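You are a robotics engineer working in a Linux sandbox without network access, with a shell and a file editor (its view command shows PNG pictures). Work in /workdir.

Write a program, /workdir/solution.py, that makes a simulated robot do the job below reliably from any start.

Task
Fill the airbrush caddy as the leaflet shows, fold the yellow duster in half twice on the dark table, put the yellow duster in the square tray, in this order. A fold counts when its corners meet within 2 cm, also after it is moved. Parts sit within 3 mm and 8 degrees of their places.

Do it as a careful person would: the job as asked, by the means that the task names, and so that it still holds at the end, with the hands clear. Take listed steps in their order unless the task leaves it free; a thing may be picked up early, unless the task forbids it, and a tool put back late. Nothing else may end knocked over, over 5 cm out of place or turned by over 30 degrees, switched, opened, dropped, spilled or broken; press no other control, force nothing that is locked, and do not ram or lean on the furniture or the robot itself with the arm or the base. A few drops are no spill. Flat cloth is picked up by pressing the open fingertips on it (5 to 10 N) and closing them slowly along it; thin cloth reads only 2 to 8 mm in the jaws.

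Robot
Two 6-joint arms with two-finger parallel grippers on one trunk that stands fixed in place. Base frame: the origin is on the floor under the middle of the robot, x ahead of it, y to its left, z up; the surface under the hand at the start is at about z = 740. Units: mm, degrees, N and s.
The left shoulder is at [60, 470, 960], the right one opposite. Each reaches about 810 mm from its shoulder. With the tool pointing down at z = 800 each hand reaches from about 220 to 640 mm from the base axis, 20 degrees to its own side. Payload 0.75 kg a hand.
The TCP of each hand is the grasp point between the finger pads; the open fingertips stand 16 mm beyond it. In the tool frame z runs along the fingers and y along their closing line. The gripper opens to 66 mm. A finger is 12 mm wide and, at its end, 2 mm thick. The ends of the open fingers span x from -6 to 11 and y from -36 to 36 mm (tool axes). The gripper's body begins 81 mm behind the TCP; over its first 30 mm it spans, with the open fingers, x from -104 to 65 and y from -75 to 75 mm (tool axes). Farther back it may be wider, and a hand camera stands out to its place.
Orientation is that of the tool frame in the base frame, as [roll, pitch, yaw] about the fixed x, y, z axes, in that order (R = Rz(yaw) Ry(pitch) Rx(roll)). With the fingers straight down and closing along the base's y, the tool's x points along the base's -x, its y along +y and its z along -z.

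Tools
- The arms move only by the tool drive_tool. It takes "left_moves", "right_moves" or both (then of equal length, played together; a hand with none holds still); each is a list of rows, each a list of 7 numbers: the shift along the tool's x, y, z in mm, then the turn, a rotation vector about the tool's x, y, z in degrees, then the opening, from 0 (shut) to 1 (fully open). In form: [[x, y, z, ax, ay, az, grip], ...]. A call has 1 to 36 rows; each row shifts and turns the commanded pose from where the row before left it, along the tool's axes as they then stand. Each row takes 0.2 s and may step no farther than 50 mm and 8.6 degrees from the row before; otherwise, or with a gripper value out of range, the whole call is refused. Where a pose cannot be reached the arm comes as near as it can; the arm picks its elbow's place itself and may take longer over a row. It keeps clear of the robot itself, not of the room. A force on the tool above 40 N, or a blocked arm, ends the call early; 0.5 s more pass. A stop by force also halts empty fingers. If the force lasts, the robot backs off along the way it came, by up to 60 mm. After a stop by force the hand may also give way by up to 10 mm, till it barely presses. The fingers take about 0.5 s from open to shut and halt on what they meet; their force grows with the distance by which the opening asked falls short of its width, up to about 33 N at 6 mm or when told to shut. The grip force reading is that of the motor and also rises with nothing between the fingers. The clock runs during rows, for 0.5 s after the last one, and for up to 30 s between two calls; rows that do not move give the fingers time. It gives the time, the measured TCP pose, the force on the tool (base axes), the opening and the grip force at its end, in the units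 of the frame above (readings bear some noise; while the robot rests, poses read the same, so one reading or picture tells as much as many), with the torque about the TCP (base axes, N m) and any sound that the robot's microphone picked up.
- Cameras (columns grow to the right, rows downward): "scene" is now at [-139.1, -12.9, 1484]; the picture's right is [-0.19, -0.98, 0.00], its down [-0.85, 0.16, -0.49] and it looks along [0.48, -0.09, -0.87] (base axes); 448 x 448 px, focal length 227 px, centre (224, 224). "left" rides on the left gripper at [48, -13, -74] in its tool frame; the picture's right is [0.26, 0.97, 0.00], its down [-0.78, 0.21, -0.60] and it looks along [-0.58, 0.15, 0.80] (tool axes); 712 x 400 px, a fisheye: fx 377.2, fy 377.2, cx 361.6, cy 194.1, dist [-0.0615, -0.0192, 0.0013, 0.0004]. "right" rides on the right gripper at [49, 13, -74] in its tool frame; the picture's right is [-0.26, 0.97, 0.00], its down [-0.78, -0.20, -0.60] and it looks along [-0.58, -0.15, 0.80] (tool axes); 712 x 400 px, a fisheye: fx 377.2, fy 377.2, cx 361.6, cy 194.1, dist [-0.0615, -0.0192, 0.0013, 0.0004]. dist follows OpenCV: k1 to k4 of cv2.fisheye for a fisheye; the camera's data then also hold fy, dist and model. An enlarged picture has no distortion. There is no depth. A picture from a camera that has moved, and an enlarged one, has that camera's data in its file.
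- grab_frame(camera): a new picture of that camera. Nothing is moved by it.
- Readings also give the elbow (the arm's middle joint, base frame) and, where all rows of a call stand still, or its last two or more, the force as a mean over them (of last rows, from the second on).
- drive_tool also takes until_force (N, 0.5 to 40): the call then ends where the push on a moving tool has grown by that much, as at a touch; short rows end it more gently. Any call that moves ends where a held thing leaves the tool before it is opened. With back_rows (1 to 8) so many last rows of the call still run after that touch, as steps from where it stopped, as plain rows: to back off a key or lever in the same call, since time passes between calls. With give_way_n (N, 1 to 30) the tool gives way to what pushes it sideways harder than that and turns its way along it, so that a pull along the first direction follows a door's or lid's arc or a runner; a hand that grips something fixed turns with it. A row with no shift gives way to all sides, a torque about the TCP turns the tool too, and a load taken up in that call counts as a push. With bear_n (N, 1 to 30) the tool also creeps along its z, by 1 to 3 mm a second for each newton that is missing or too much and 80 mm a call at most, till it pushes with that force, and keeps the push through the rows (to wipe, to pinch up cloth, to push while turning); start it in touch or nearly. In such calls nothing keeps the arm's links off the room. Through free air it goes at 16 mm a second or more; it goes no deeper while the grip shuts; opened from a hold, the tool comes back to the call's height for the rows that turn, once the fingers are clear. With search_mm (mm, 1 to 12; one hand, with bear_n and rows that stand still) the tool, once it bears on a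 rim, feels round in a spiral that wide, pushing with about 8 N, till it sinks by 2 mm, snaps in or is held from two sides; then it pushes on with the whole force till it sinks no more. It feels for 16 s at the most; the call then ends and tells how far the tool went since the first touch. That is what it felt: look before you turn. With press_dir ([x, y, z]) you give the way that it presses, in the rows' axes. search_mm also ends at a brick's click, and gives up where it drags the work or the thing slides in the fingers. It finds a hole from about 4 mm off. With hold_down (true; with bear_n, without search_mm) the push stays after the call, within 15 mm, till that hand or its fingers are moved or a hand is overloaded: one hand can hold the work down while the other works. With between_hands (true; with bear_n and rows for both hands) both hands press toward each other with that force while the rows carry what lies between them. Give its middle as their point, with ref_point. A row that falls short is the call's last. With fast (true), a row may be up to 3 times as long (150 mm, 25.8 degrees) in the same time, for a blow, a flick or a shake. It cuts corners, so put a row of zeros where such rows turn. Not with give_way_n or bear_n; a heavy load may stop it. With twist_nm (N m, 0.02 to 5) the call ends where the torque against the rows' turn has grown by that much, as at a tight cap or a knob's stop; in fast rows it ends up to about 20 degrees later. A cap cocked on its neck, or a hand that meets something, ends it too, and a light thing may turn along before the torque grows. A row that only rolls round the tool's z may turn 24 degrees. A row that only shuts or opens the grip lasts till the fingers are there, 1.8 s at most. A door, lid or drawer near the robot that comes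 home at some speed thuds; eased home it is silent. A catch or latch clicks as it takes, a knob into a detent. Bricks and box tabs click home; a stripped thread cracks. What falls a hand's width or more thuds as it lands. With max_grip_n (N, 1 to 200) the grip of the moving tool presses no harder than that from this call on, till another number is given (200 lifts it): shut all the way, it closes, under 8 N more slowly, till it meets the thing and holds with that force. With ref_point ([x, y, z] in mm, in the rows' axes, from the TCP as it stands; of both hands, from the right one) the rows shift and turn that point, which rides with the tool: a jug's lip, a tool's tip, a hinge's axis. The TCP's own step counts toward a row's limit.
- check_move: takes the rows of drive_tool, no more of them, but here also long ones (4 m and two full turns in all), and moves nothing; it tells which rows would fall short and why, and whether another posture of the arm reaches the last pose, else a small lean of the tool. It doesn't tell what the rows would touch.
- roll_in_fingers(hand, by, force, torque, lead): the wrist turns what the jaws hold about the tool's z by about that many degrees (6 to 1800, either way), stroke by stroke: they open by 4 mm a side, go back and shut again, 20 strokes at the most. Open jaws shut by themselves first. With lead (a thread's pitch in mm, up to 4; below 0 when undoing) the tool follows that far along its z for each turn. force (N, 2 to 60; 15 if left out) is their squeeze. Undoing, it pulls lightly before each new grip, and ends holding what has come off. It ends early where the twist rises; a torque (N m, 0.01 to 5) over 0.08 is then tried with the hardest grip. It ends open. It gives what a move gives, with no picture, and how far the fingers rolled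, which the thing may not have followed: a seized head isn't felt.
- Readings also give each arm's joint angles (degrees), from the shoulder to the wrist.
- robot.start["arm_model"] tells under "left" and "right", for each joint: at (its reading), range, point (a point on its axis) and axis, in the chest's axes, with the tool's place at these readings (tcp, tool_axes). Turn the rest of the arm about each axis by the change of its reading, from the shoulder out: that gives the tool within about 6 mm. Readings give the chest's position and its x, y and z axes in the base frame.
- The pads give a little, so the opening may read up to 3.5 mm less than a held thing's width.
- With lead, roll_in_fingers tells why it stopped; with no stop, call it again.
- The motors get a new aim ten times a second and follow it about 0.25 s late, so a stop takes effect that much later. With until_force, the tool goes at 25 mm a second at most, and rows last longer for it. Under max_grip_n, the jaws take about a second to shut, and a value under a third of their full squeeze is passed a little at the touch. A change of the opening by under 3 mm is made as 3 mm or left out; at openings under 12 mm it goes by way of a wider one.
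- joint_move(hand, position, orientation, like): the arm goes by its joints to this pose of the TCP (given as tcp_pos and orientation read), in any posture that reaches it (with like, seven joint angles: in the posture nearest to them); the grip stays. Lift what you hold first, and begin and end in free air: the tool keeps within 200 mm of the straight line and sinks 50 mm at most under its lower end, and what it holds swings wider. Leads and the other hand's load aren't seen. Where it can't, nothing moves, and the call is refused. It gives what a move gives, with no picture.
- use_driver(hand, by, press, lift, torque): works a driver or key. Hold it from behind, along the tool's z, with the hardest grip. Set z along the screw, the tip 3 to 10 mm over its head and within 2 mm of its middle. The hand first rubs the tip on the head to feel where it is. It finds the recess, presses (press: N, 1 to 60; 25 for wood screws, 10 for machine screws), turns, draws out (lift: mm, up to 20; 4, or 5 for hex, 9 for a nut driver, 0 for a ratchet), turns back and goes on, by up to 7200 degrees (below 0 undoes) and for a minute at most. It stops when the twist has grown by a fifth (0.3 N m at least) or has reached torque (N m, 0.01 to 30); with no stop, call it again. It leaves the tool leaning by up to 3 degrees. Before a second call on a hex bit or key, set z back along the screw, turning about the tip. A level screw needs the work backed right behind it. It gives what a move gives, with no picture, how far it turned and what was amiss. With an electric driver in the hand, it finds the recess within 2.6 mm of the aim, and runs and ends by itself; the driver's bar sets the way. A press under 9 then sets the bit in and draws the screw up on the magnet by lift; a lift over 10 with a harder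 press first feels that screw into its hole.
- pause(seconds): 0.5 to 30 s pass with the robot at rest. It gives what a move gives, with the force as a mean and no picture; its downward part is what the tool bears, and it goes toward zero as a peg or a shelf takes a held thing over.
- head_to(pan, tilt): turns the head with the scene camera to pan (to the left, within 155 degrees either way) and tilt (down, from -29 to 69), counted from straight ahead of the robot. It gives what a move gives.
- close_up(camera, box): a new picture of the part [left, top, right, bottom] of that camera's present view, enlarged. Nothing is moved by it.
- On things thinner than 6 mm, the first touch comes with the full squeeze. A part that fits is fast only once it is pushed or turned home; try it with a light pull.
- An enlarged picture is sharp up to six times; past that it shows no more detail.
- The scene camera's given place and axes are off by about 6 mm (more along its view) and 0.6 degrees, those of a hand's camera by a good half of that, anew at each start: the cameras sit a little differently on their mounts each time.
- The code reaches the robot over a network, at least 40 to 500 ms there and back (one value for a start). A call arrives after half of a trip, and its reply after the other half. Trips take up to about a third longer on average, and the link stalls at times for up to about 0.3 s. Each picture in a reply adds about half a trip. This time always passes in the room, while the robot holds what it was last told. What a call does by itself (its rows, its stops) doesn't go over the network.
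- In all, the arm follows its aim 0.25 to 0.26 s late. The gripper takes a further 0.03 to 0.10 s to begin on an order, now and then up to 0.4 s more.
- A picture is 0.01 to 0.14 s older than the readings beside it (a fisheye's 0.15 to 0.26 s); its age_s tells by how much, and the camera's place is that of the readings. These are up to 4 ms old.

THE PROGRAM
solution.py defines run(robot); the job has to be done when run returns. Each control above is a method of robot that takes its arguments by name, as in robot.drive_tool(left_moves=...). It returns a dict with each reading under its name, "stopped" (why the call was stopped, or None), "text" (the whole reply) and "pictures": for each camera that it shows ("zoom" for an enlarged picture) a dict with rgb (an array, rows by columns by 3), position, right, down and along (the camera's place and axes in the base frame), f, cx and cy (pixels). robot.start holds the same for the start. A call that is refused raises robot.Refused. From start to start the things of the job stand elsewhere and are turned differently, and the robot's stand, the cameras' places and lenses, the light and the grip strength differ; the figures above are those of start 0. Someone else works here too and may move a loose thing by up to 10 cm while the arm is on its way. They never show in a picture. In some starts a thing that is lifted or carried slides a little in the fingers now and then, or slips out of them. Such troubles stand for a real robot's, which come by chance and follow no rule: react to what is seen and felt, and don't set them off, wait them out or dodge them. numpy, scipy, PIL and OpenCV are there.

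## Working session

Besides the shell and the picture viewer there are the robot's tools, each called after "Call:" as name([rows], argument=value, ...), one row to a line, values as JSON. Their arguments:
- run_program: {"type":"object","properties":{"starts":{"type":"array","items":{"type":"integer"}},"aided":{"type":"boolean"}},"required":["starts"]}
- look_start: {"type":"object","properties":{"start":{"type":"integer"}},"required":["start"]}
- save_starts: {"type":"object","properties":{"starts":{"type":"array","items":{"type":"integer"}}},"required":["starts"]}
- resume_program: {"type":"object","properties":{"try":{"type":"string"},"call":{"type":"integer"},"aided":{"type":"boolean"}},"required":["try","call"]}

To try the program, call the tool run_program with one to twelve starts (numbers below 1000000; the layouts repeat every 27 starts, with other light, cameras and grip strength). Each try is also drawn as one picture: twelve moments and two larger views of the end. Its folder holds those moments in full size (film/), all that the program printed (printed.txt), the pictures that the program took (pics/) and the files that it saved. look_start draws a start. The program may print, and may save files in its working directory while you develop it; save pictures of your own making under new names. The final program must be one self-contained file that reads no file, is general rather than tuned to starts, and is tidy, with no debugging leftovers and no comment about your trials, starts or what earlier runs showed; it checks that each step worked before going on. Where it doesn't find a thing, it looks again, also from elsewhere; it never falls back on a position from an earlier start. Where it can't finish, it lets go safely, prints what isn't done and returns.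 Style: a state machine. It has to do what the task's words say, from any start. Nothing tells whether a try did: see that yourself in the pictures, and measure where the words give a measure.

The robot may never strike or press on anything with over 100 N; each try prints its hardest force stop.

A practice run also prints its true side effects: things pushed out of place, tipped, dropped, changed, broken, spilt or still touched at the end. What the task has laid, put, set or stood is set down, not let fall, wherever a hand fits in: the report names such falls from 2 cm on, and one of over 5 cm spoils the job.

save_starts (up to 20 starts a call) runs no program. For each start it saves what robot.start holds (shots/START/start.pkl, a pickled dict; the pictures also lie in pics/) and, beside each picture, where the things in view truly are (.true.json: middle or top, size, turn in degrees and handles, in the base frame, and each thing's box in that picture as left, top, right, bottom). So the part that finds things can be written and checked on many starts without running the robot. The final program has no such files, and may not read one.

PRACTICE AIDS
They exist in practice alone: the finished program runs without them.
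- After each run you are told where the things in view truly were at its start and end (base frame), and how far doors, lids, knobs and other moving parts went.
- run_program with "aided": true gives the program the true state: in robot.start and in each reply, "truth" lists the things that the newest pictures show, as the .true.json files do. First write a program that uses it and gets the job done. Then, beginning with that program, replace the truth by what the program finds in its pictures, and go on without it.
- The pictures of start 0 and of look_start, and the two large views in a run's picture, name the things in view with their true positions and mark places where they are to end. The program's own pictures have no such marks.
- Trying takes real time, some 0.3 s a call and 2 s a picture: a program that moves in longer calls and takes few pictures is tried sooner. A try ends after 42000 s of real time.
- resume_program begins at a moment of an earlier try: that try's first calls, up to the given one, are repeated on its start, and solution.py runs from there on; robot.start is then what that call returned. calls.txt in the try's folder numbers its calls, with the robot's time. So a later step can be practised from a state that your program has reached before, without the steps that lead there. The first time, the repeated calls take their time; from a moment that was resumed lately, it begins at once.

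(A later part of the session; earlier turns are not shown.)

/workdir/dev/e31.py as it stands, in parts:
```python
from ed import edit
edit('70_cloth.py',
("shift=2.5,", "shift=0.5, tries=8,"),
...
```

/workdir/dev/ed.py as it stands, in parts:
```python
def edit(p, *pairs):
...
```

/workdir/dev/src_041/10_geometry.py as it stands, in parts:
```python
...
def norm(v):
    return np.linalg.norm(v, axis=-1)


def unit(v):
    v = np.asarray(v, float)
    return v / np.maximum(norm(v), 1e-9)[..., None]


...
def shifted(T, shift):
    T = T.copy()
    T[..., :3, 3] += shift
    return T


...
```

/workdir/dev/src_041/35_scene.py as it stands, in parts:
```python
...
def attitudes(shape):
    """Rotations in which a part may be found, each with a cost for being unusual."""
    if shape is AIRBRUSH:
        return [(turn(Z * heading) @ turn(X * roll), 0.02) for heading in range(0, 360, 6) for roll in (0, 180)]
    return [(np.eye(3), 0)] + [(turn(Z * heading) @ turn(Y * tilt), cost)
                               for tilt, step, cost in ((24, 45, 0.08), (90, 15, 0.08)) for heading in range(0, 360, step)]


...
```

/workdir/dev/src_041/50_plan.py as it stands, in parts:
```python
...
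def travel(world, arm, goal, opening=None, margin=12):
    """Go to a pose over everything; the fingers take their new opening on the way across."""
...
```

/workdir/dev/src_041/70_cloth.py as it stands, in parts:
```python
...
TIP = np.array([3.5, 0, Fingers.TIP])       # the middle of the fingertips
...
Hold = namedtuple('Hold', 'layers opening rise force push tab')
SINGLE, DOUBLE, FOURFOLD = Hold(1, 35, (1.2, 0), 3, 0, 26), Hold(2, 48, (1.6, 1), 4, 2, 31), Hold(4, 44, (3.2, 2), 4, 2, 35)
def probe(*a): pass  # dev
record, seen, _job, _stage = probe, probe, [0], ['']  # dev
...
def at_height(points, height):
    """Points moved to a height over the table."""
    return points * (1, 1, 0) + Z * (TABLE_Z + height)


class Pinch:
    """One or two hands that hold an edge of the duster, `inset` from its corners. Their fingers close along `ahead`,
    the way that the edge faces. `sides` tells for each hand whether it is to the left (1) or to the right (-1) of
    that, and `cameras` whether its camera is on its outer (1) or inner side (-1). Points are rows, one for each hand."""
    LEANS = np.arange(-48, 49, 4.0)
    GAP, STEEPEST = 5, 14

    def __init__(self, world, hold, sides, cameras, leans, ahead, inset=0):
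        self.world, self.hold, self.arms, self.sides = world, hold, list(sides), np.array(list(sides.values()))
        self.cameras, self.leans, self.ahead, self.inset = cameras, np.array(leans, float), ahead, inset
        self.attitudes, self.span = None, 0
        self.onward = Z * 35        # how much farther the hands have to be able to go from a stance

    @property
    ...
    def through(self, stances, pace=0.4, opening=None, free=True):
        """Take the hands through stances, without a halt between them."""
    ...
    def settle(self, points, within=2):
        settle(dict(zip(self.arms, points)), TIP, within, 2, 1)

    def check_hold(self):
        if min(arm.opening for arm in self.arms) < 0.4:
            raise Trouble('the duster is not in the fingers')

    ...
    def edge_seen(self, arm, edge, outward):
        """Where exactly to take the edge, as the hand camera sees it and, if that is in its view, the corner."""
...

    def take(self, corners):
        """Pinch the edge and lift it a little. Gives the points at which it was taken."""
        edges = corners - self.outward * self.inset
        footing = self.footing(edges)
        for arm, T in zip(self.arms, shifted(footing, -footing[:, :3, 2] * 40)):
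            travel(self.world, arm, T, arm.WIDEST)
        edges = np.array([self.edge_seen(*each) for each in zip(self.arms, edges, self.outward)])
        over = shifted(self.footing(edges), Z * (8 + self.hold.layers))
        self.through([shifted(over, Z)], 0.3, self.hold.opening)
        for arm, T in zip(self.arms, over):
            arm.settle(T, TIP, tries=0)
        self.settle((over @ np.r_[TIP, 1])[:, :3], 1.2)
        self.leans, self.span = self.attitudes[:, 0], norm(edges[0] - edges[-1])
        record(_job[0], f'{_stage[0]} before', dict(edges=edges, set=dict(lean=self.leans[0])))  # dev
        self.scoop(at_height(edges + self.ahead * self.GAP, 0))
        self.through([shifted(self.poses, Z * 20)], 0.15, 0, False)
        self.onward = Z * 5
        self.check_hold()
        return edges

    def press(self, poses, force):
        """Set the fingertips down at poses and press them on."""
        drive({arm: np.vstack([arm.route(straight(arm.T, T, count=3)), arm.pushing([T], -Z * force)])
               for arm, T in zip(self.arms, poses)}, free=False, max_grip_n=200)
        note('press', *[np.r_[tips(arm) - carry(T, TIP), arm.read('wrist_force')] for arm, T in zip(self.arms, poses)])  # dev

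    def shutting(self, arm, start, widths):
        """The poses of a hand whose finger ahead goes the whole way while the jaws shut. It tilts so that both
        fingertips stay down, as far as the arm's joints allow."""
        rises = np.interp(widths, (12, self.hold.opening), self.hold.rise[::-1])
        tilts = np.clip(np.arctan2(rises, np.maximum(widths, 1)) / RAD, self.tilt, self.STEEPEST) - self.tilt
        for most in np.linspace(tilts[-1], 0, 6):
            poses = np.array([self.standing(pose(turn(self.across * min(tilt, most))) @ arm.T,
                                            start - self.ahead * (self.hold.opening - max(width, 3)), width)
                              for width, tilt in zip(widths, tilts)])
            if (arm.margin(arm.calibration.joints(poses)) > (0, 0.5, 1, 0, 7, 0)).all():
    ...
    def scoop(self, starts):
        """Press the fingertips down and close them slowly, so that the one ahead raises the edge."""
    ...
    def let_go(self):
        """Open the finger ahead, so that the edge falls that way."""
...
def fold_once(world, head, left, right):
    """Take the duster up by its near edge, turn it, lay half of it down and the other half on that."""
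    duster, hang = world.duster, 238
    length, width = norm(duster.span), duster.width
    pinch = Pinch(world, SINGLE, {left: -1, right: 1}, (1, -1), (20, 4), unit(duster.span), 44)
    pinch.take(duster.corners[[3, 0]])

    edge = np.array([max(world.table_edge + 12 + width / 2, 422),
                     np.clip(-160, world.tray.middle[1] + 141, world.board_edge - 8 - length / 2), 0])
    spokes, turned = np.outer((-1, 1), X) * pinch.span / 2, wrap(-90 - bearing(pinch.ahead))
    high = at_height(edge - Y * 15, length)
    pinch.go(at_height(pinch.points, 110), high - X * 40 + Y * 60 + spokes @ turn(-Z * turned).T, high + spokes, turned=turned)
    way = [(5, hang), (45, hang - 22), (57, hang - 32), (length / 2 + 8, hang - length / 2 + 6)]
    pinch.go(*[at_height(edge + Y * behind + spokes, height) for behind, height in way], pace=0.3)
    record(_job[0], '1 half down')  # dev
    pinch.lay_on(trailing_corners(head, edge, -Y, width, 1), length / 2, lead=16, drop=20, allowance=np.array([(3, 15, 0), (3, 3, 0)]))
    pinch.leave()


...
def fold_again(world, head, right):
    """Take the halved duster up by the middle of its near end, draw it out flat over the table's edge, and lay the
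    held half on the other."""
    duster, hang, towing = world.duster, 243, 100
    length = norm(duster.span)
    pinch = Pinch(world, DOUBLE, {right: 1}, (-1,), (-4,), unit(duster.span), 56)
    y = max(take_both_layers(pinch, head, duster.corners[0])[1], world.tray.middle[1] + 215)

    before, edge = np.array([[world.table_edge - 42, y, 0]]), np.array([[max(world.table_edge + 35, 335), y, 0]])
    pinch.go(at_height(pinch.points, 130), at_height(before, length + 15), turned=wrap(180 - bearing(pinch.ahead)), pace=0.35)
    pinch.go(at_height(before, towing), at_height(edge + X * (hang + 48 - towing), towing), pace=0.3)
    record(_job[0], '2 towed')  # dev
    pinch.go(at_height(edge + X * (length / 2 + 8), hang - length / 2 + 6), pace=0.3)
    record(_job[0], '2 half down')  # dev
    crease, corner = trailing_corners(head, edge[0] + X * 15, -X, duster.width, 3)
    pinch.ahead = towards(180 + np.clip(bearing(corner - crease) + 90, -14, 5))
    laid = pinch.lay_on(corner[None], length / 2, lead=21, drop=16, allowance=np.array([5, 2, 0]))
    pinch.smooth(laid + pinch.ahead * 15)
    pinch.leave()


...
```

```bash
cd /workdir/dev; cat an20.py; python an20.py 041 "" | cut -c1-260; cat an9.py | head -40
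```

```text
from an9 import *
for pat in sys.argv[1].split(','):
  for d in runs(pat):
    R=recs(d); L=open(d+'/notes.txt').read().split('\n')
    if not R: print(d[-14:],'none'); continue
    P=R[0]['P']; out=[]; a=0
    f=lambda k:P[k[:-1]][int(k[-1])] if k[-1].isdigit() and k[:-1] in P and isinstance(P[k[:-1]],tuple) else P[k]
    for r in R:
        c=r['c']; t=r['tag']
        if c is None: continue
        if t=='half': out.append(f"half n{v((c[2]-c[1])[:2])} f{v((c[3]-c[0])[:2])}")
        if t=='2 before': e=r['extra']['edges'][0]; out.append(f"e{v((e-c[1])[:2])}")
        if t=='3 laid':
            y=r['T'][1][:3,1]; a=np.arctan2(y[1],y[0]); a=(a+np.pi)%np.pi-np.pi
        Rm=np.array([[np.cos(a),np.sin(a)],[-np.sin(a),np.cos(a)]]); g=lambda k:v(Rm@(c[k]-c[0])[:2])
        if t=='3 laid': out.append(f"tip{v(Rm@(r['tips'][1]-c[0])[:2])} j{r['jaws'][1]}")
        if t in('2 left','quarter','stowed','rumpled'):
            o=f"{t.split()[-1][0].upper()} {g(3)}{g(1)}{g(2)} ALL {np.linalg.norm(c[:,None]-c,axis=-1).max():.0f}"
            if not out or o!=out[-1]: out.append(o)
    print('==',d[-4:],*[f'{k}={f(k)}' for k in sys.argv[2].split(',') if k],*dict.fromkeys([l.split('] ',1)[1][8:60] for l in L if ('TROUBLE' in l and 'fill' not in l) or 'CRASH' in l])); print('   ',' | '.join(out))
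== 6182
    half n(10,6) f(-1,15) | e(3,60) | L (12,3)(3,8)(7,8) ALL 12 | Q (12,3)(4,4)(9,3) ALL 12 | tip(111,60) j6.5 | S (14,3)(18,3)(28,1) ALL 28
== 6202
    half n(8,2) f(-8,7) | e(1,54) | e(7,53) | L (14,2)(13,7)(8,20) ALL 22 | Q (13,2)(15,5)(10,7) ALL 16 | tip(97,60) j3.1 | S (12,3)(15,2)(14,6) ALL 15
== 6220
    half n(5,7) f(-9,7) | e(-2,64) | L (13,2)(2,10)(7,9) ALL 14 | Q (13,2)(1,12)(6,6) ALL 16 | tip(90,63) j3.2 | S (15,2)(1,13)(2,14) ALL 18
== 6253
    half n(10,5) f(-2,14) | e(2,60) | L (15,3)(0,15)(8,13) ALL 19 | Q (15,2)(-1,9)(6,10) ALL 17 | tip(94,62) j3.0 | S (15,2)(-0,9)(6,14) ALL 17
== 6268
    half n(1,12) f(-13,6) | e(-4,60) | L (13,5)(2,15)(5,15) ALL 17 | Q (13,6)(0,6)(3,10) ALL 14 | tip(72,81) j3.2 | S (4,11)(3,1)(1,10) ALL 12
== 6300
    half n(1,17) f(-10,10) | e(-1,59) | L (18,-1)(5,6)(1,28) ALL 34 | Q (17,0)(6,4)(1,22) ALL 27 | tip(90,58) j2.9 | S (13,1)(7,2)(3,16) ALL 18
== 6329
    half n(9,9) f(-6,16) | e(3,56) | L (13,6)(1,8)(5,13) ALL 14 | Q (14,6)(2,4)(6,7) ALL 15 | tip(100,73) j3.4 | S (9,8)(1,5)(4,12) ALL 13
== 6363
    half n(5,12) f(-8,13) | e(2,58) | e(10,58) | L (13,5)(-6,5)(-5,25) ALL 27 | Q (13,4)(-6,3)(-7,16) ALL 24 | tip(86,69) j3.4 | S (9,9)(-9,4)(-10,17) ALL 21
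== 6392
    half n(9,6) f(-2,16) | e(2,58) | e(7,58) | L (14,3)(10,5)(10,27) ALL 29 | Q (14,2)(10,2)(8,17) ALL 19 | tip(101,60) j3.2 | S (12,3)(12,2)(13,15) ALL 20
== 6423
    half n(8,9) f(-3,14) | e(3,58) | L (13,3)(8,4)(8,13) ALL 16 | Q (13,3)(8,0)(8,4) ALL 13 | tip(106,57) j3.3 | S (11,2)(6,2)(5,10) ALL 12
== 6426
    half n(9,4) f(-2,15) | e(2,56) | L (13,3)(3,5)(2,11) ALL 14 | Q (14,2)(4,0)(3,0) ALL 14 | tip(70,80) j3.3 | S (3,11)(2,-2)(-3,-1) ALL 14
== 6461
    half n(1,7) f(-12,-3) | e(-2,58) | L (18,-18)(5,8)(2,18) ALL 39 | Q (19,-17)(1,12)(-6,13) ALL 39 | tip(95,48) j3.1 | S (9,-23)(1,14)(-8,14) ALL 41
import pickle,glob,sys,re,numpy as np
np.set_printoptions(linewidth=200,suppress=True,precision=0)
def recs(d):
    out=[]
    try:
        with open(d+'/et.pkl','rb') as f:
            while 1: out.append(pickle.load(f))
    except (EOFError,FileNotFoundError): pass
    return out
def runs(r): return sorted(glob.glob(f'/workdir/runs/{r}_start*'),key=lambda s:int(s.split('start')[1]))
def v(a): return '('+','.join(f'{x:.0f}' for x in a)+')'
if __name__=='__main__':
  for d in runs(sys.argv[1]):
    R=recs(d); P=R[0]['P']; print('==',d.split('start')[1],*[f'{k}={P[k]}' for k in sys.argv[3].split(',')]); L=open(d+'/notes.txt').read().split('\n')
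    print('   ',[l.split('] ',1)[1][:70] for l in L if 'TROUBLE' in l or 'STOPPED' in l and 'held' not in l or 'not seen' in l or 'CRASH' in l])
    for r in R:
        c=r['c']
        if c is None or not re.match(sys.argv[2],r['tag']): continue
        if r['tag'][0] in '1h': print('  ',r['tag'].ljust(9),'near',v(c[2]-c[1]),'far',v(c[3]-c[0]),' c2-tip',v(c[2]-r['tips'][0]),v(c[3]-r['tips'][1]),np.round(r['jaws'],1).tolist())
        else: print('  ',r['tag'].ljust(9),v(c[0]),*[v(c[k]-c[0]) for k in(3,2,1)],'ALL',round(np.linalg.norm(c[:,None]-c,axis=-1).max()),np.round(r['jaws'],1).tolist())
```

```bash
cd /workdir/dev; cat an27.py; python an27.py 041_start6182,041_start6202 stow 2>&1 | cut -c1-200; python an27.py 6182,6202,5562,5655 stow 2>&1 | cut -c1-200;  python an27.py 6363,6392,6329,6300 fold_again 2>&1 | cut -c1-200
```

```text
from an9 import *
# true corners after every move of a state
def calls(d):
    out=[]
    with open(d+'/calls.pkl','rb') as f:
        try:
            while 1:
                c,k,r=pickle.load(f); t=r.get('truth') or []; t={x['name']:x for x in (t['things'] if isinstance(t,dict) else t)}.get('yellow duster')
                out.append((c,len(k.get('right_moves',k.get('left_moves',[]))),r.get('time_s'),r.get('right_tcp_pos'),r.get('right_opening'),t and np.array(t['own_corners'])))
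        except EOFError: pass
    return out
if __name__=='__main__':
  for s in sys.argv[1].split(','):
    d=glob.glob(f'/workdir/runs/*_start{s}')[-1]; C=calls(d); S=[(int(a),b) for a,b in re.findall(r'\[(\d+) \d+s\] STATE (\w+)',open(d+'/notes.txt').read())]
    i=[k for k,x in enumerate(S) if x[1]==sys.argv[2]][0]; print('==',s); last=None
    for n in range(S[i][0],S[i+1][0]):
        c,rows,t,p,o,k=C[n]
        if k is None or c!='drive_tool' or (last is not None and abs(k-last).max()<1.5): continue
        last=k; print(n+1,rows,v(p),f'{o:.0f}','c0',v(k[0]),'c3-c0',v(k[3]-k[0]),'c1-c0',v(k[1]-k[0]),'c2-c1',v(k[2]-k[1]))
Traceback (most recent call last):
  File "/workdir/dev/an27.py", line 14, in <module>
    d=glob.glob(f'/workdir/runs/*_start{s}')[-1]; C=calls(d); S=[(int(a),b) for a,b in re.findall(r'\[(\d+) \d+s\] STATE (\w+)',open(d+'/notes.txt').read())]
      ~~~~~~~~~~~~~~~~~~~~~~~~~~~~~~~~~~~~~~^^^^
IndexError: list index out of range
== 6182
150 23 (534,-103,792) 66 c0 (404,-148,741) c3-c0 (12,3,0) c1-c0 (4,4,2) c2-c1 (5,-1,2)
156 16 (508,-91,756) 7 c0 (410,-149,741) c3-c0 (14,3,0) c1-c0 (4,3,2) c2-c1 (4,0,2)
157 7 (505,-88,769) 6 c0 (400,-144,741) c3-c0 (14,2,0) c1-c0 (6,2,2) c2-c1 (5,1,2)
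158 29 (529,-119,779) 6 c0 (413,-132,741) c3-c0 (14,-3,0) c1-c0 (9,-2,3) c2-c1 (6,0,2)
159 25 (515,-149,793) 6 c0 (412,-115,741) c3-c0 (11,-10,0) c1-c0 (7,-6,3) c2-c1 (5,-3,2)
160 24 (481,-166,802) 6 c0 (413,-91,741) c3-c0 (4,-14,0) c1-c0 (3,-9,3) c2-c1 (2,-5,2)
161 23 (521,-340,802) 6 c0 (456,-249,760) c3-c0 (4,-8,-14) c1-c0 (4,-11,-10) c2-c1 (-1,-11,0)
162 9 (521,-380,778) 6 c0 (461,-270,747) c3-c0 (3,-13,-2) c1-c0 (3,-17,2) c2-c1 (-1,-12,1)
163 4 (522,-393,779) 44 c0 (461,-269,747) c3-c0 (3,-14,-2) c1-c0 (3,-18,2) c2-c1 (-2,-10,1)
== 6202
176 22 (538,-110,791) 66 c0 (413,-163,741) c3-c0 (13,2,0) c1-c0 (15,5,3) c2-c1 (-5,2,0)
182 16 (513,-95,758) 8 c0 (416,-162,741) c3-c0 (15,2,0) c1-c0 (15,4,2) c2-c1 (-4,2,1)
183 7 (510,-97,769) 7 c0 (412,-164,741) c3-c0 (15,2,0) c1-c0 (16,4,3) c2-c1 (-3,4,0)
184 28 (535,-125,782) 7 c0 (421,-139,741) c3-c0 (14,-6,0) c1-c0 (15,-4,3) c2-c1 (0,4,1)
185 25 (520,-155,793) 7 c0 (417,-116,741) c3-c0 (10,-12,0) c1-c0 (12,-11,3) c2-c1 (1,3,1)
186 25 (484,-174,800) 3 c0 (423,-91,741) c3-c0 (1,-16,0) c1-c0 (3,-15,3) c2-c1 (2,1,1)
187 27 (520,-388,802) 3 c0 (458,-302,747) c3-c0 (3,-12,-2) c1-c0 (2,-15,1) c2-c1 (5,1,1)
188 9 (520,-427,780) 3 c0 (461,-333,748) c3-c0 (3,-12,-3) c1-c0 (1,-15,0) c2-c1 (6,0,2)
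189 4 (521,-440,782) 44 c0 (460,-332,748) c3-c0 (3,-12,-3) c1-c0 (2,-15,0) c2-c1 (4,1,1)
== 5562
171 22 (478,-118,795) 66 c0 (348,-176,742) c3-c0 (4,8,-1) c1-c0 (2,8,2) c2-c1 (6,-3,0)
177 16 (449,-120,757) 11 c0 (345,-183,742) c3-c0 (4,9,-1) c1-c0 (4,7,2) c2-c1 (9,-4,0)
178 7 (449,-121,776) 10 c0 (341,-183,743) c3-c0 (4,8,-2) c1-c0 (8,2,1) c2-c1 (9,-4,-1)
179 26 (470,-146,786) 10 c0 (353,-163,742) c3-c0 (7,6,-1) c1-c0 (8,-1,2) c2-c1 (6,-8,-1)
180 25 (457,-174,794) 10 c0 (349,-141,742) c3-c0 (9,2,-1) c1-c0 (7,-6,2) c2-c1 (1,-9,-1)
181 24 (425,-193,800) 10 c0 (349,-112,742) c3-c0 (9,-3,-1) c1-c0 (3,-8,2) c2-c1 (-4,-8,-1)
183 31 (424,-442,803) 10 c0 (364,-349,762) c3-c0 (9,0,-7) c1-c0 (-7,-11,-14) c2-c1 (-2,-5,0)
185 9 (424,-480,778) 10 c0 (362,-368,747) c3-c0 (9,-3,-2) c1-c0 (-8,-20,-1) c2-c1 (0,-5,1)
== 5655
159 23 (478,-84,798) 66 c0 (348,-143,742) c3-c0 (11,2,-1) c1-c0 (13,5,2) c2-c1 (-1,3,1)
163 16 (452,-81,758) 8 c0 (350,-147,742) c3-c0 (12,2,-1) c1-c0 (15,4,2) c2-c1 (-1,2,1)
164 7 (449,-84,768) 8 c0 (347,-156,742) c3-c0 (11,3,-1) c1-c0 (15,5,2) c2-c1 (-1,2,1)
165 26 (470,-111,782) 8 c0 (345,-141,742) c3-c0 (11,-1,-1) c1-c0 (24,-5,2) c2-c1 (-1,3,1)
166 24 (457,-138,792) 8 c0 (337,-124,742) c3-c0 (10,-5,-1) c1-c0 (21,-13,2) c2-c1 (0,3,1)
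167 24 (426,-159,800) 4 c0 (337,-93,742) c3-c0 (6,-10,-1) c1-c0 (10,-22,2) c2-c1 (2,2,1)
169 17 (426,-290,802) 4 c0 (363,-197,765) c3-c0 (3,-2,-19) c1-c0 (0,-18,-17) c2-c1 (1,-1,2)
171 9 (426,-329,782) 4 c0 (364,-219,746) c3-c0 (4,-10,-1) c1-c0 (1,-27,2) c2-c1 (0,-1,2)
173 4 (427,-341,783) 44 c0 (364,-219,746) c3-c0 (4,-10,-1) c1-c0 (1,-26,3) c2-c1 (0,0,1)
== 6363
129 32 (315,-50,795) 66 c0 (557,-109,741) c3-c0 (-8,13,3) c1-c0 (-261,10,0) c2-c1 (5,12,2)
134 17 (332,-43,756) 8 c0 (556,-110,741) c3-c0 (-7,14,4) c1-c0 (-251,26,0) c2-c1 (4,5,2)
135 7 (331,-49,768) 8 c0 (557,-110,741) c3-c0 (-7,14,3) c1-c0 (-252,20,8) c2-c1 (4,5,4)
136 16 (371,-48,811) 2 c0 (556,-110,741) c3-c0 (-7,14,4) c1-c0 (-257,11,0) c2-c1 (49,18,71)
138 11 (330,-47,770) 2 c0 (556,-109,741) c3-c0 (-10,13,6) c1-c0 (-260,10,0) c2-c1 (12,19,27)
139 4 (317,-46,766) 45 c0 (556,-109,741) c3-c0 (-10,13,6) c1-c0 (-260,8,0) c2-c1 (1,20,0)
146 17 (342,-46,755) 2 c0 (552,-109,741) c3-c0 (-10,14,6) c1-c0 (-245,36,0) c2-c1 (10,10,5)
147 7 (340,-50,773) 2 c0 (558,-105,741) c3-c0 (-11,14,6) c1-c0 (-249,28,9) c2-c1 (6,8,13)
148 17 (380,-54,812) 2 c0 (558,-104,741) c3-c0 (-10,13,6) c1-c0 (-213,23,55) c2-c1 (7,11,15)
150 31 (217,-35,1031) 2 c0 (231,-98,800) c3-c0 (7,9,14) c1-c0 (-47,28,216) c2-c1 (5,12,14)
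151 29 (290,-36,852) 2 c0 (244,-108,633) c3-c0 (7,5,14) c1-c0 (13,42,206) c2-c1 (8,6,14)
152 29 (516,-32,848) 2 c0 (369,-106,741) c3-c0 (12,6,0) c1-c0 (122,46,79) c2-c1 (5,2,16)
153 11 (469,-33,870) 2 c0 (368,-105,741) c3-c0 (13,5,0) c1-c0 (71,44,106) c2-c1 (5,5,16)
155 11 (472,-51,848) 2 c0 (363,-104,741) c3-c0 (14,5,0) c1-c0 (77,28,87) c2-c1 (6,5,16)
157 12 (449,-48,824) 2 c0 (363,-104,741) c3-c0 (14,5,0) c1-c0 (52,32,66) c2-c1 (6,8,16)
158 3 (447,-48,825) 2 c0 (363,-104,741) c3-c0 (14,5,0) c1-c0 (50,33,67) c2-c1 (7,8,16)
159 13 (420,-50,800) 2 c0 (363,-104,741) c3-c0 (14,5,0) c1-c0 (23,32,42) c2-c1 (7,7,16)
160 8 (409,-49,781) 2 c0 (363,-104,741) c3-c0 (14,5,0) c1-c0 (11,33,23) c2-c1 (8,7,16)
161 3 (406,-50,775) 2 c0 (363,-104,741) c3-c0 (14,5,0) c1-c0 (8,32,18) c2-c1 (8,8,16)
163 4 (394,-46,776) 44 c0 (363,-104,741) c3-c0 (13,5,0) c1-c0 (-6,5,0) c2-c1 (1,20,4)
167 8 (398,-43,764) 41 c0 (363,-104,741) c3-c0 (13,5,0) c1-c0 (-6,5,0) c2-c1 (0,17,6)
168 5 (397,-45,756) 43 c0 (363,-104,741) c3-c0 (13,5,0) c1-c0 (-6,4,0) c2-c1 (1,14,13)
169 9 (395,-41,756) 65 c0 (362,-110,741) c3-c0 (13,5,0) c1-c0 (-6,4,0) c2-c1 (0,12,11)
170 6 (395,-42,777) 66 c0 (362,-110,741) c3-c0 (13,4,0) c1-c0 (-6,3,0) c2-c1 (-1,13,5)
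== 6392
172 32 (316,-98,799) 66 c0 (557,-153,741) c3-c0 (-2,16,3) c1-c0 (-260,9,0) c2-c1 (9,6,2)
177 17 (335,-93,757) 8 c0 (555,-154,741) c3-c0 (-1,16,3) c1-c0 (-249,29,0) c2-c1 (2,-2,2)
178 7 (333,-98,774) 8 c0 (557,-153,741) c3-c0 (-2,16,3) c1-c0 (-249,20,9) c2-c1 (2,-1,4)
179 16 (374,-97,814) 2 c0 (557,-153,741) c3-c0 (-2,17,3) c1-c0 (-258,5,0) c2-c1 (38,30,59)
181 11 (329,-95,772) 2 c0 (554,-152,741) c3-c0 (-5,15,4) c1-c0 (-259,3,0) c2-c1 (3,34,7)
182 4 (317,-95,773) 44 c0 (554,-152,741) c3-c0 (-5,15,4) c1-c0 (-259,2,0) c2-c1 (2,28,0)
189 17 (339,-100,756) 4 c0 (557,-150,741) c3-c0 (-6,14,5) c1-c0 (-246,13,0) c2-c1 (3,17,0)
190 7 (339,-100,777) 4 c0 (560,-149,741) c3-c0 (-6,14,5) c1-c0 (-249,14,13) c2-c1 (4,11,8)
191 17 (380,-102,817) 4 c0 (560,-149,741) c3-c0 (-6,14,5) c1-c0 (-215,17,63) c2-c1 (11,1,7)
193 30 (218,-87,1035) 4 c0 (211,-141,787) c3-c0 (6,13,13) c1-c0 (-28,20,234) c2-c1 (11,3,7)
194 29 (290,-89,852) 4 c0 (248,-144,612) c3-c0 (7,3,15) c1-c0 (9,20,229) c2-c1 (13,4,6)
195 29 (525,-86,848) 4 c0 (344,-139,741) c3-c0 (14,3,0) c1-c0 (150,18,87) c2-c1 (11,3,10)
196 9 (476,-86,867) 4 c0 (344,-139,741) c3-c0 (14,3,0) c1-c0 (102,16,109) c2-c1 (9,7,9)
198 9 (454,-95,848) 4 c0 (343,-138,741) c3-c0 (14,2,0) c1-c0 (79,8,89) c2-c1 (6,9,9)
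200 11 (429,-91,829) 4 c0 (343,-139,741) c3-c0 (14,3,0) c1-c0 (53,14,71) c2-c1 (6,12,8)
201 13 (403,-88,804) 4 c0 (343,-139,741) c3-c0 (14,3,0) c1-c0 (27,18,45) c2-c1 (6,11,9)
202 8 (392,-88,783) 4 c0 (343,-138,741) c3-c0 (14,2,0) c1-c0 (16,17,23) c2-c1 (5,15,8)
203 3 (390,-89,780) 4 c0 (343,-139,741) c3-c0 (14,3,0) c1-c0 (15,16,19) c2-c1 (4,15,9)
205 4 (380,-86,782) 44 c0 (343,-139,741) c3-c0 (14,3,0) c1-c0 (10,5,3) c2-c1 (0,22,0)
209 8 (378,-84,766) 41 c0 (343,-139,741) c3-c0 (14,3,0) c1-c0 (9,3,3) c2-c1 (-3,20,-1)
210 5 (380,-83,759) 43 c0 (344,-137,741) c3-c0 (14,2,0) c1-c0 (10,1,3) c2-c1 (-3,18,4)
211 9 (380,-83,759) 65 c0 (344,-143,741) c3-c0 (14,3,0) c1-c0 (9,2,5) c2-c1 (-3,17,3)
212 6 (380,-82,782) 66 c0 (344,-143,741) c3-c0 (14,2,0) c1-c0 (10,2,3) c2-c1 (-2,15,0)
== 6329
138 31 (397,-87,795) 66 c0 (640,-151,741) c3-c0 (-6,16,3) c1-c0 (-261,13,0) c2-c1 (9,9,2)
144 17 (419,-86,756) 7 c0 (641,-151,741) c3-c0 (-5,16,2) c1-c0 (-250,41,0) c2-c1 (2,-2,3)
145 7 (418,-89,772) 7 c0 (641,-151,741) c3-c0 (-5,16,2) c1-c0 (-252,27,10) c2-c1 (4,6,4)
146 17 (456,-91,815) 4 c0 (641,-151,741) c3-c0 (-5,16,3) c1-c0 (-219,30,65) c2-c1 (7,2,4)
148 29 (315,-85,1033) 4 c0 (318,-135,785) c3-c0 (-1,20,12) c1-c0 (-32,12,236) c2-c1 (9,1,9)
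149 28 (380,-85,855) 4 c0 (337,-134,613) c3-c0 (3,23,13) c1-c0 (17,10,228) c2-c1 (8,1,10)
150 28 (575,-84,854) 4 c0 (408,-126,741) c3-c0 (14,6,0) c1-c0 (147,5,88) c2-c1 (2,3,9)
151 9 (525,-84,867) 4 c0 (408,-126,741) c3-c0 (14,6,0) c1-c0 (93,5,107) c2-c1 (4,3,9)
153 12 (516,-86,847) 4 c0 (408,-126,741) c3-c0 (14,6,0) c1-c0 (79,5,88) c2-c1 (5,3,9)
155 15 (494,-83,832) 4 c0 (408,-126,741) c3-c0 (14,6,0) c1-c0 (54,9,75) c2-c1 (5,4,9)
157 13 (469,-79,802) 4 c0 (408,-126,741) c3-c0 (14,6,0) c1-c0 (28,15,46) c2-c1 (5,4,9)
158 8 (456,-76,783) 4 c0 (408,-126,741) c3-c0 (14,6,0) c1-c0 (15,18,26) c2-c1 (4,6,7)
159 3 (453,-76,778) 4 c0 (408,-126,741) c3-c0 (13,6,0) c1-c0 (12,17,22) c2-c1 (4,7,6)
162 4 (442,-75,777) 44 c0 (408,-126,741) c3-c0 (13,6,0) c1-c0 (1,8,2) c2-c1 (4,5,2)
166 8 (442,-73,765) 43 c0 (408,-126,741) c3-c0 (14,6,0) c1-c0 (1,4,2) c2-c1 (4,3,2)
167 5 (445,-70,758) 43 c0 (409,-124,743) c3-c0 (14,6,-2) c1-c0 (2,5,4) c2-c1 (5,3,2)
168 9 (444,-72,759) 64 c0 (408,-123,744) c3-c0 (14,5,-3) c1-c0 (2,4,4) c2-c1 (4,2,3)
169 6 (444,-71,781) 66 c0 (408,-124,741) c3-c0 (14,6,0) c1-c0 (2,4,2) c2-c1 (4,3,2)
== 6300
220 31 (341,-97,800) 66 c0 (585,-152,741) c3-c0 (-10,10,2) c1-c0 (-260,8,0) c2-c1 (1,17,2)
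224 17 (359,-94,757) 8 c0 (584,-153,741) c3-c0 (-9,11,2) c1-c0 (-254,27,0) c2-c1 (7,12,0)
225 7 (358,-96,772) 3 c0 (584,-153,741) c3-c0 (-9,11,2) c1-c0 (-252,26,5) c2-c1 (7,9,11)
226 17 (396,-96,818) 3 c0 (586,-152,741) c3-c0 (-9,10,2) c1-c0 (-221,20,57) c2-c1 (12,8,7)
228 28 (261,-86,1034) 3 c0 (274,-148,780) c3-c0 (19,9,17) c1-c0 (-37,22,234) c2-c1 (11,9,7)
229 26 (316,-85,861) 3 c0 (295,-151,611) c3-c0 (14,-4,19) c1-c0 (-8,29,231) c2-c1 (15,6,6)
230 26 (530,-85,859) 3 c0 (361,-153,741) c3-c0 (17,1,2) c1-c0 (141,32,94) c2-c1 (12,8,9)
231 9 (479,-84,874) 3 c0 (361,-153,741) c3-c0 (17,1,2) c1-c0 (88,33,112) c2-c1 (11,9,7)
233 9 (468,-103,851) 3 c0 (356,-151,741) c3-c0 (18,-1,2) c1-c0 (82,12,89) c2-c1 (10,10,8)
235 12 (439,-97,834) 3 c0 (356,-151,741) c3-c0 (18,-1,2) c1-c0 (52,18,72) c2-c1 (11,9,8)
236 13 (414,-96,812) 3 c0 (356,-151,741) c3-c0 (18,-1,2) c1-c0 (26,20,50) c2-c1 (11,9,7)
237 9 (401,-98,784) 3 c0 (356,-151,741) c3-c0 (18,-1,1) c1-c0 (14,17,23) c2-c1 (10,9,7)
238 3 (401,-96,784) 3 c0 (356,-151,741) c3-c0 (18,-1,2) c1-c0 (13,19,22) c2-c1 (11,9,8)
240 4 (388,-96,784) 43 c0 (356,-151,741) c3-c0 (18,-1,1) c1-c0 (5,6,3) c2-c1 (-4,22,-3)
245 5 (389,-91,762) 42 c0 (356,-151,741) c3-c0 (17,0,2) c1-c0 (6,5,7) c2-c1 (-6,17,-2)
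246 9 (389,-94,762) 65 c0 (355,-152,743) c3-c0 (18,-1,-2) c1-c0 (6,5,3) c2-c1 (-4,17,-2)
247 6 (388,-95,783) 66 c0 (355,-153,741) c3-c0 (17,0,1) c1-c0 (6,4,3) c2-c1 (-5,18,-1)
```

```bash
cd /workdir/dev; python - <<'EOF'
from ed import edit
edit('70_cloth.py',
(('''    def take(self, corners):''','''    def press(self, poses, force):'''),
'''    def take(self, corners):
        """Pinch the edge and lift it a little. Gives the points at which it was taken.
        Cloth that is bunched in the jaws would slip or shift its layers, so it is put back and taken anew."""
        edges = corners - self.outward * self.inset
        for tries_left in range(3, -1, -1):
            edges = self.approach(edges)
            self.scoop(at_height(edges + self.ahead * self.GAP, 0))
            self.through([shifted(self.poses, Z * 20)], 0.15, 0, False)
            self.check_hold()
            if not tries_left or self.hold.layers == 1 or max(arm.opening for arm in self.arms) < self.BUNCHED:
                break
            probe('bunched', self.arms, size=50)  # dev
            self.through([shifted(self.poses, self.ahead * 4 - Z * 11)], 0.15, 0, False)
            self.let_go()
            probe('put back', self.arms, size=70)  # dev
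        self.onward = Z * 5
        return edges

    def approach(self, edges):
        """Look at the edge from close by and bring the open fingers just over it. Gives its points as seen."""
        self.onward = Z * 35
        footing = self.footing(edges)
        for arm, T in zip(self.arms, shifted(footing, -footing[:, :3, 2] * 40)):
            travel(self.world, arm, T, arm.WIDEST)
        edges = np.array([self.edge_seen(*each) for each in zip(self.arms, edges, self.outward)])
        over = shifted(self.footing(edges), Z * (8 + self.hold.layers))
        self.through([shifted(over, Z)], 0.3, self.hold.opening)
        for arm, T in zip(self.arms, over):
            arm.settle(T, TIP, tries=0)
        self.settle((over @ np.r_[TIP, 1])[:, :3], 1.2)
        self.leans, self.span = self.attitudes[:, 0], norm(edges[0] - edges[-1])
        record(_job[0], f'{_stage[0]} before', dict(edges=edges, set=dict(lean=self.leans[0])))  # dev
        return edges

'''),
('GAP, STEEPEST = 5, 14','GAP, STEEPEST, BUNCHED = 5, 14, 5.3'),
("self.onward = Z * 35        # how much farther","self.onward = Z * 5         # how much farther"),
("Hold(4, 44, (3.2, 2), 4, 2, 35)","Hold(4, 44, (1.6, 1), 4, 2, 35)"),
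("np.array([(3, 15, 0), (3, 3, 0)])","np.array([(3, 13, 0), (3, 4, 0)])"),
("unit(duster.span), 56)","unit(duster.span), 64)"),
("allowance=np.array([5, 2, 0])","allowance=np.array([7, -2, 0])"),
)
EOF
grep -n "def travel" -A42 ../src/50_plan.py; cd ..; python dev/build.py util c11 v; cd dev; time python dry8.py "Pinch.left_behind=lambda *a:0; View.visible=lambda s,p,o:np.ones(len(p),bool)" 0,5,8,18,21,26 2>&1 | tail -20
```

```text
264:def travel_route(world, arm, goal, opening, margin=12):
265-    """Up, across and down to a pose, as low as there is room for the hand and its load."""
266-    start, calibration, cloud = arm.T, arm.calibration, load_cloud(arm, opening)
267-    heights = np.arange(min(start[2, 3], goal[2, 3]), 1150, 15)
268-    for height, pull in sorted(itertools.product(heights, (0, 60, 130)), key=lambda way: way[0] + 0.7 * way[1]):
269-        a, b = raised(start, height), raised(goal, height)
270-        qa, qb = calibration.joints(a), calibration.joints(b)
271-        if min(arm.margin(qa).min(), arm.margin(qb).min()) < -1.4:
272-            continue
273-        count = max(row_count(a, b, 0.9), int(abs(qb - qa).max() / 5.5) + 2, pull // 10)
274-
275-        def across(share):
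276-            poses = raised(calibration.tool(qa + (qb - qa) * share[:, None]), height)
277-            homeward = unit((arm.chain.shoulder - poses[:, :3, 3]) * (1, 1, 0))
278-            return shifted(poses, homeward * pull * np.sin(np.pi * share)[:, None])
279-
280-        fine = across(np.linspace(0, 1, 3 * count))
281-        if arm.margin(calibration.joints(fine)).min() > -1.4 and world.clearance(fine, cloud).min() > margin:
282-            up = straight(start, a, 0.45) if a[2, 3] > start[2, 3] + 0.5 else fine[:0]
283-            down = straight(b, goal) if b[2, 3] > goal[2, 3] + 0.5 else fine[:0]
284-            return arm.route(np.concatenate([up, across(eased(count)), down])), len(up)
285-    raise Trouble('no free way for the hand')
286-
287-
288:def travel(world, arm, goal, opening=None, margin=12):
289-    """Go to a pose over everything; the fingers take their new opening on the way across."""
290-    now = arm.grip * arm.WIDEST
291-    opening = now if opening is None else opening
292-    route, rising = travel_route(world, arm, goal, opening, margin)
293-    if not arm.aim_known:
294-        if rising:
295-            arm.follow(route[:rising], free=False)
296-        arm.jump(route[rising - 1] if rising else arm.q)
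297-        route, rising = route[rising:], 0
298-    arm.follow(route, np.where(np.arange(len(route)) < rising, now, opening))
299-
300-
301-def clear_above(world, arm, T, cloud, skip=None, least=25):
302-    """The lowest pose straight above T where a cloud has room."""
303-    poses = shifted(np.tile(T, (14, 1, 1)), np.outer(least + 8 * np.arange(14), Z))
304-    return poses[np.argmax(np.r_[world.clearance(poses, cloud, skip)[:-1] > 14, True])]
305-
306-
307-def viewpoint(world, arm, target, distance, heading, lean=0, room=50):
308-    """A tool pose from which the hand camera sees a target, as near to the wished one as the arm allows."""
309-    options = np.array(list(itertools.product(range(-180, 180, 15), range(-50, 51, 10), (1, 1.25, 1.6, 2.1))))
310-    poses = np.tile(np.eye(4), (len(options), 1, 1))
311-    poses[:, :3, :3] = hinge(Z, options[:, 0]) @ hinge(-Y, options[:, 1]) @ pointing(0)
312-    sight = unit((-0.36, 0.12 * arm.side, 0.93)) * distance * options[:, 2:] + arm.calibration.mount[:3, 3]
313-    poses[:, :3, 3] = target - (poses[:, :3, :3] @ sight[..., None])[..., 0]
314-    cost = (posture_cost(arm, poses) + (wrap(options[:, 0] - heading) / 30) ** 2 + ((options[:, 1] - lean) / 20) ** 2
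315-            + 6 * (options[:, 2] - 1))
316-    cost[poses[:, 2, 3] < TABLE_Z + 95 + room] = np.inf
317-    order = np.argsort(cost)[:min(300, np.isfinite(cost).sum())]
318-    if len(order):
319-        order = order[world.clearance(poses[order], hand_cloud(arm, arm.WIDEST)) > min(room, 35)]
320-    if not len(order):
321-        raise Trouble('no pose to look from')
322-    return poses[order[0]]
2939 lines
0 (422, -174) [20,0,[10,46,-35],[-2,32,133]][24,-16,4,0] v[-29,188,166] | [-4,[-17,34,161]][-4,0] v[232,207] | [0,[9,81,-50]][0,0] vNone 247 8
5 (522, -24) [20,4,[20,40,-62],[-4,60,140]][32,-20,16,4] v[-31,183,165] | [-4,[-13,39,149]][-4,0] v[232,216] | [4,[9,84,-52]][4,0] vNone 248 8
8 (522, 26) [16,4,[17,40,-63],[-4,68,143]][24,-8,24,8] v[-34,183,188] | [-4,[-12,46,151]][-4,0] v[232,245] | [16,[17,72,-54]][16,0] vNone 247 8
18 (422, 27) [16,4,[18,29,-57],[-4,58,153]][16,-4,8,4] v[-33,183,160] | [-4,[-15,41,162]][-4,0] v[232,216] | [4,[11,84,-45]][4,0] vNone 247 9
21 (422, -124) [20,4,[13,39,-41],[-6,41,143]][24,-16,4,0] v[-30,183,166] | [-4,[-17,34,161]][-4,0] v[232,207] | [0,[9,81,-50]][0,0] vNone 247 7
26 (522, -124) [20,4,[15,50,-52],[-5,53,134]][28,-24,12,4] v[-31,183,165] | [-4,[-13,38,149]][-4,0] v[232,216] | [4,[9,82,-53]][4,0] vNone 250 7
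real	0m48.722s
user	0m47.712s
sys	0m0.792s
```

```bash
python3 -c "print([27*(240+i)+l for i,l in enumerate([1,2,3,5,7,13,14,15,17,22,23,25])])"
```

```text
[6481, 6509, 6537, 6566, 6595, 6628, 6656, 6684, 6713, 6745, 6773, 6802]
```

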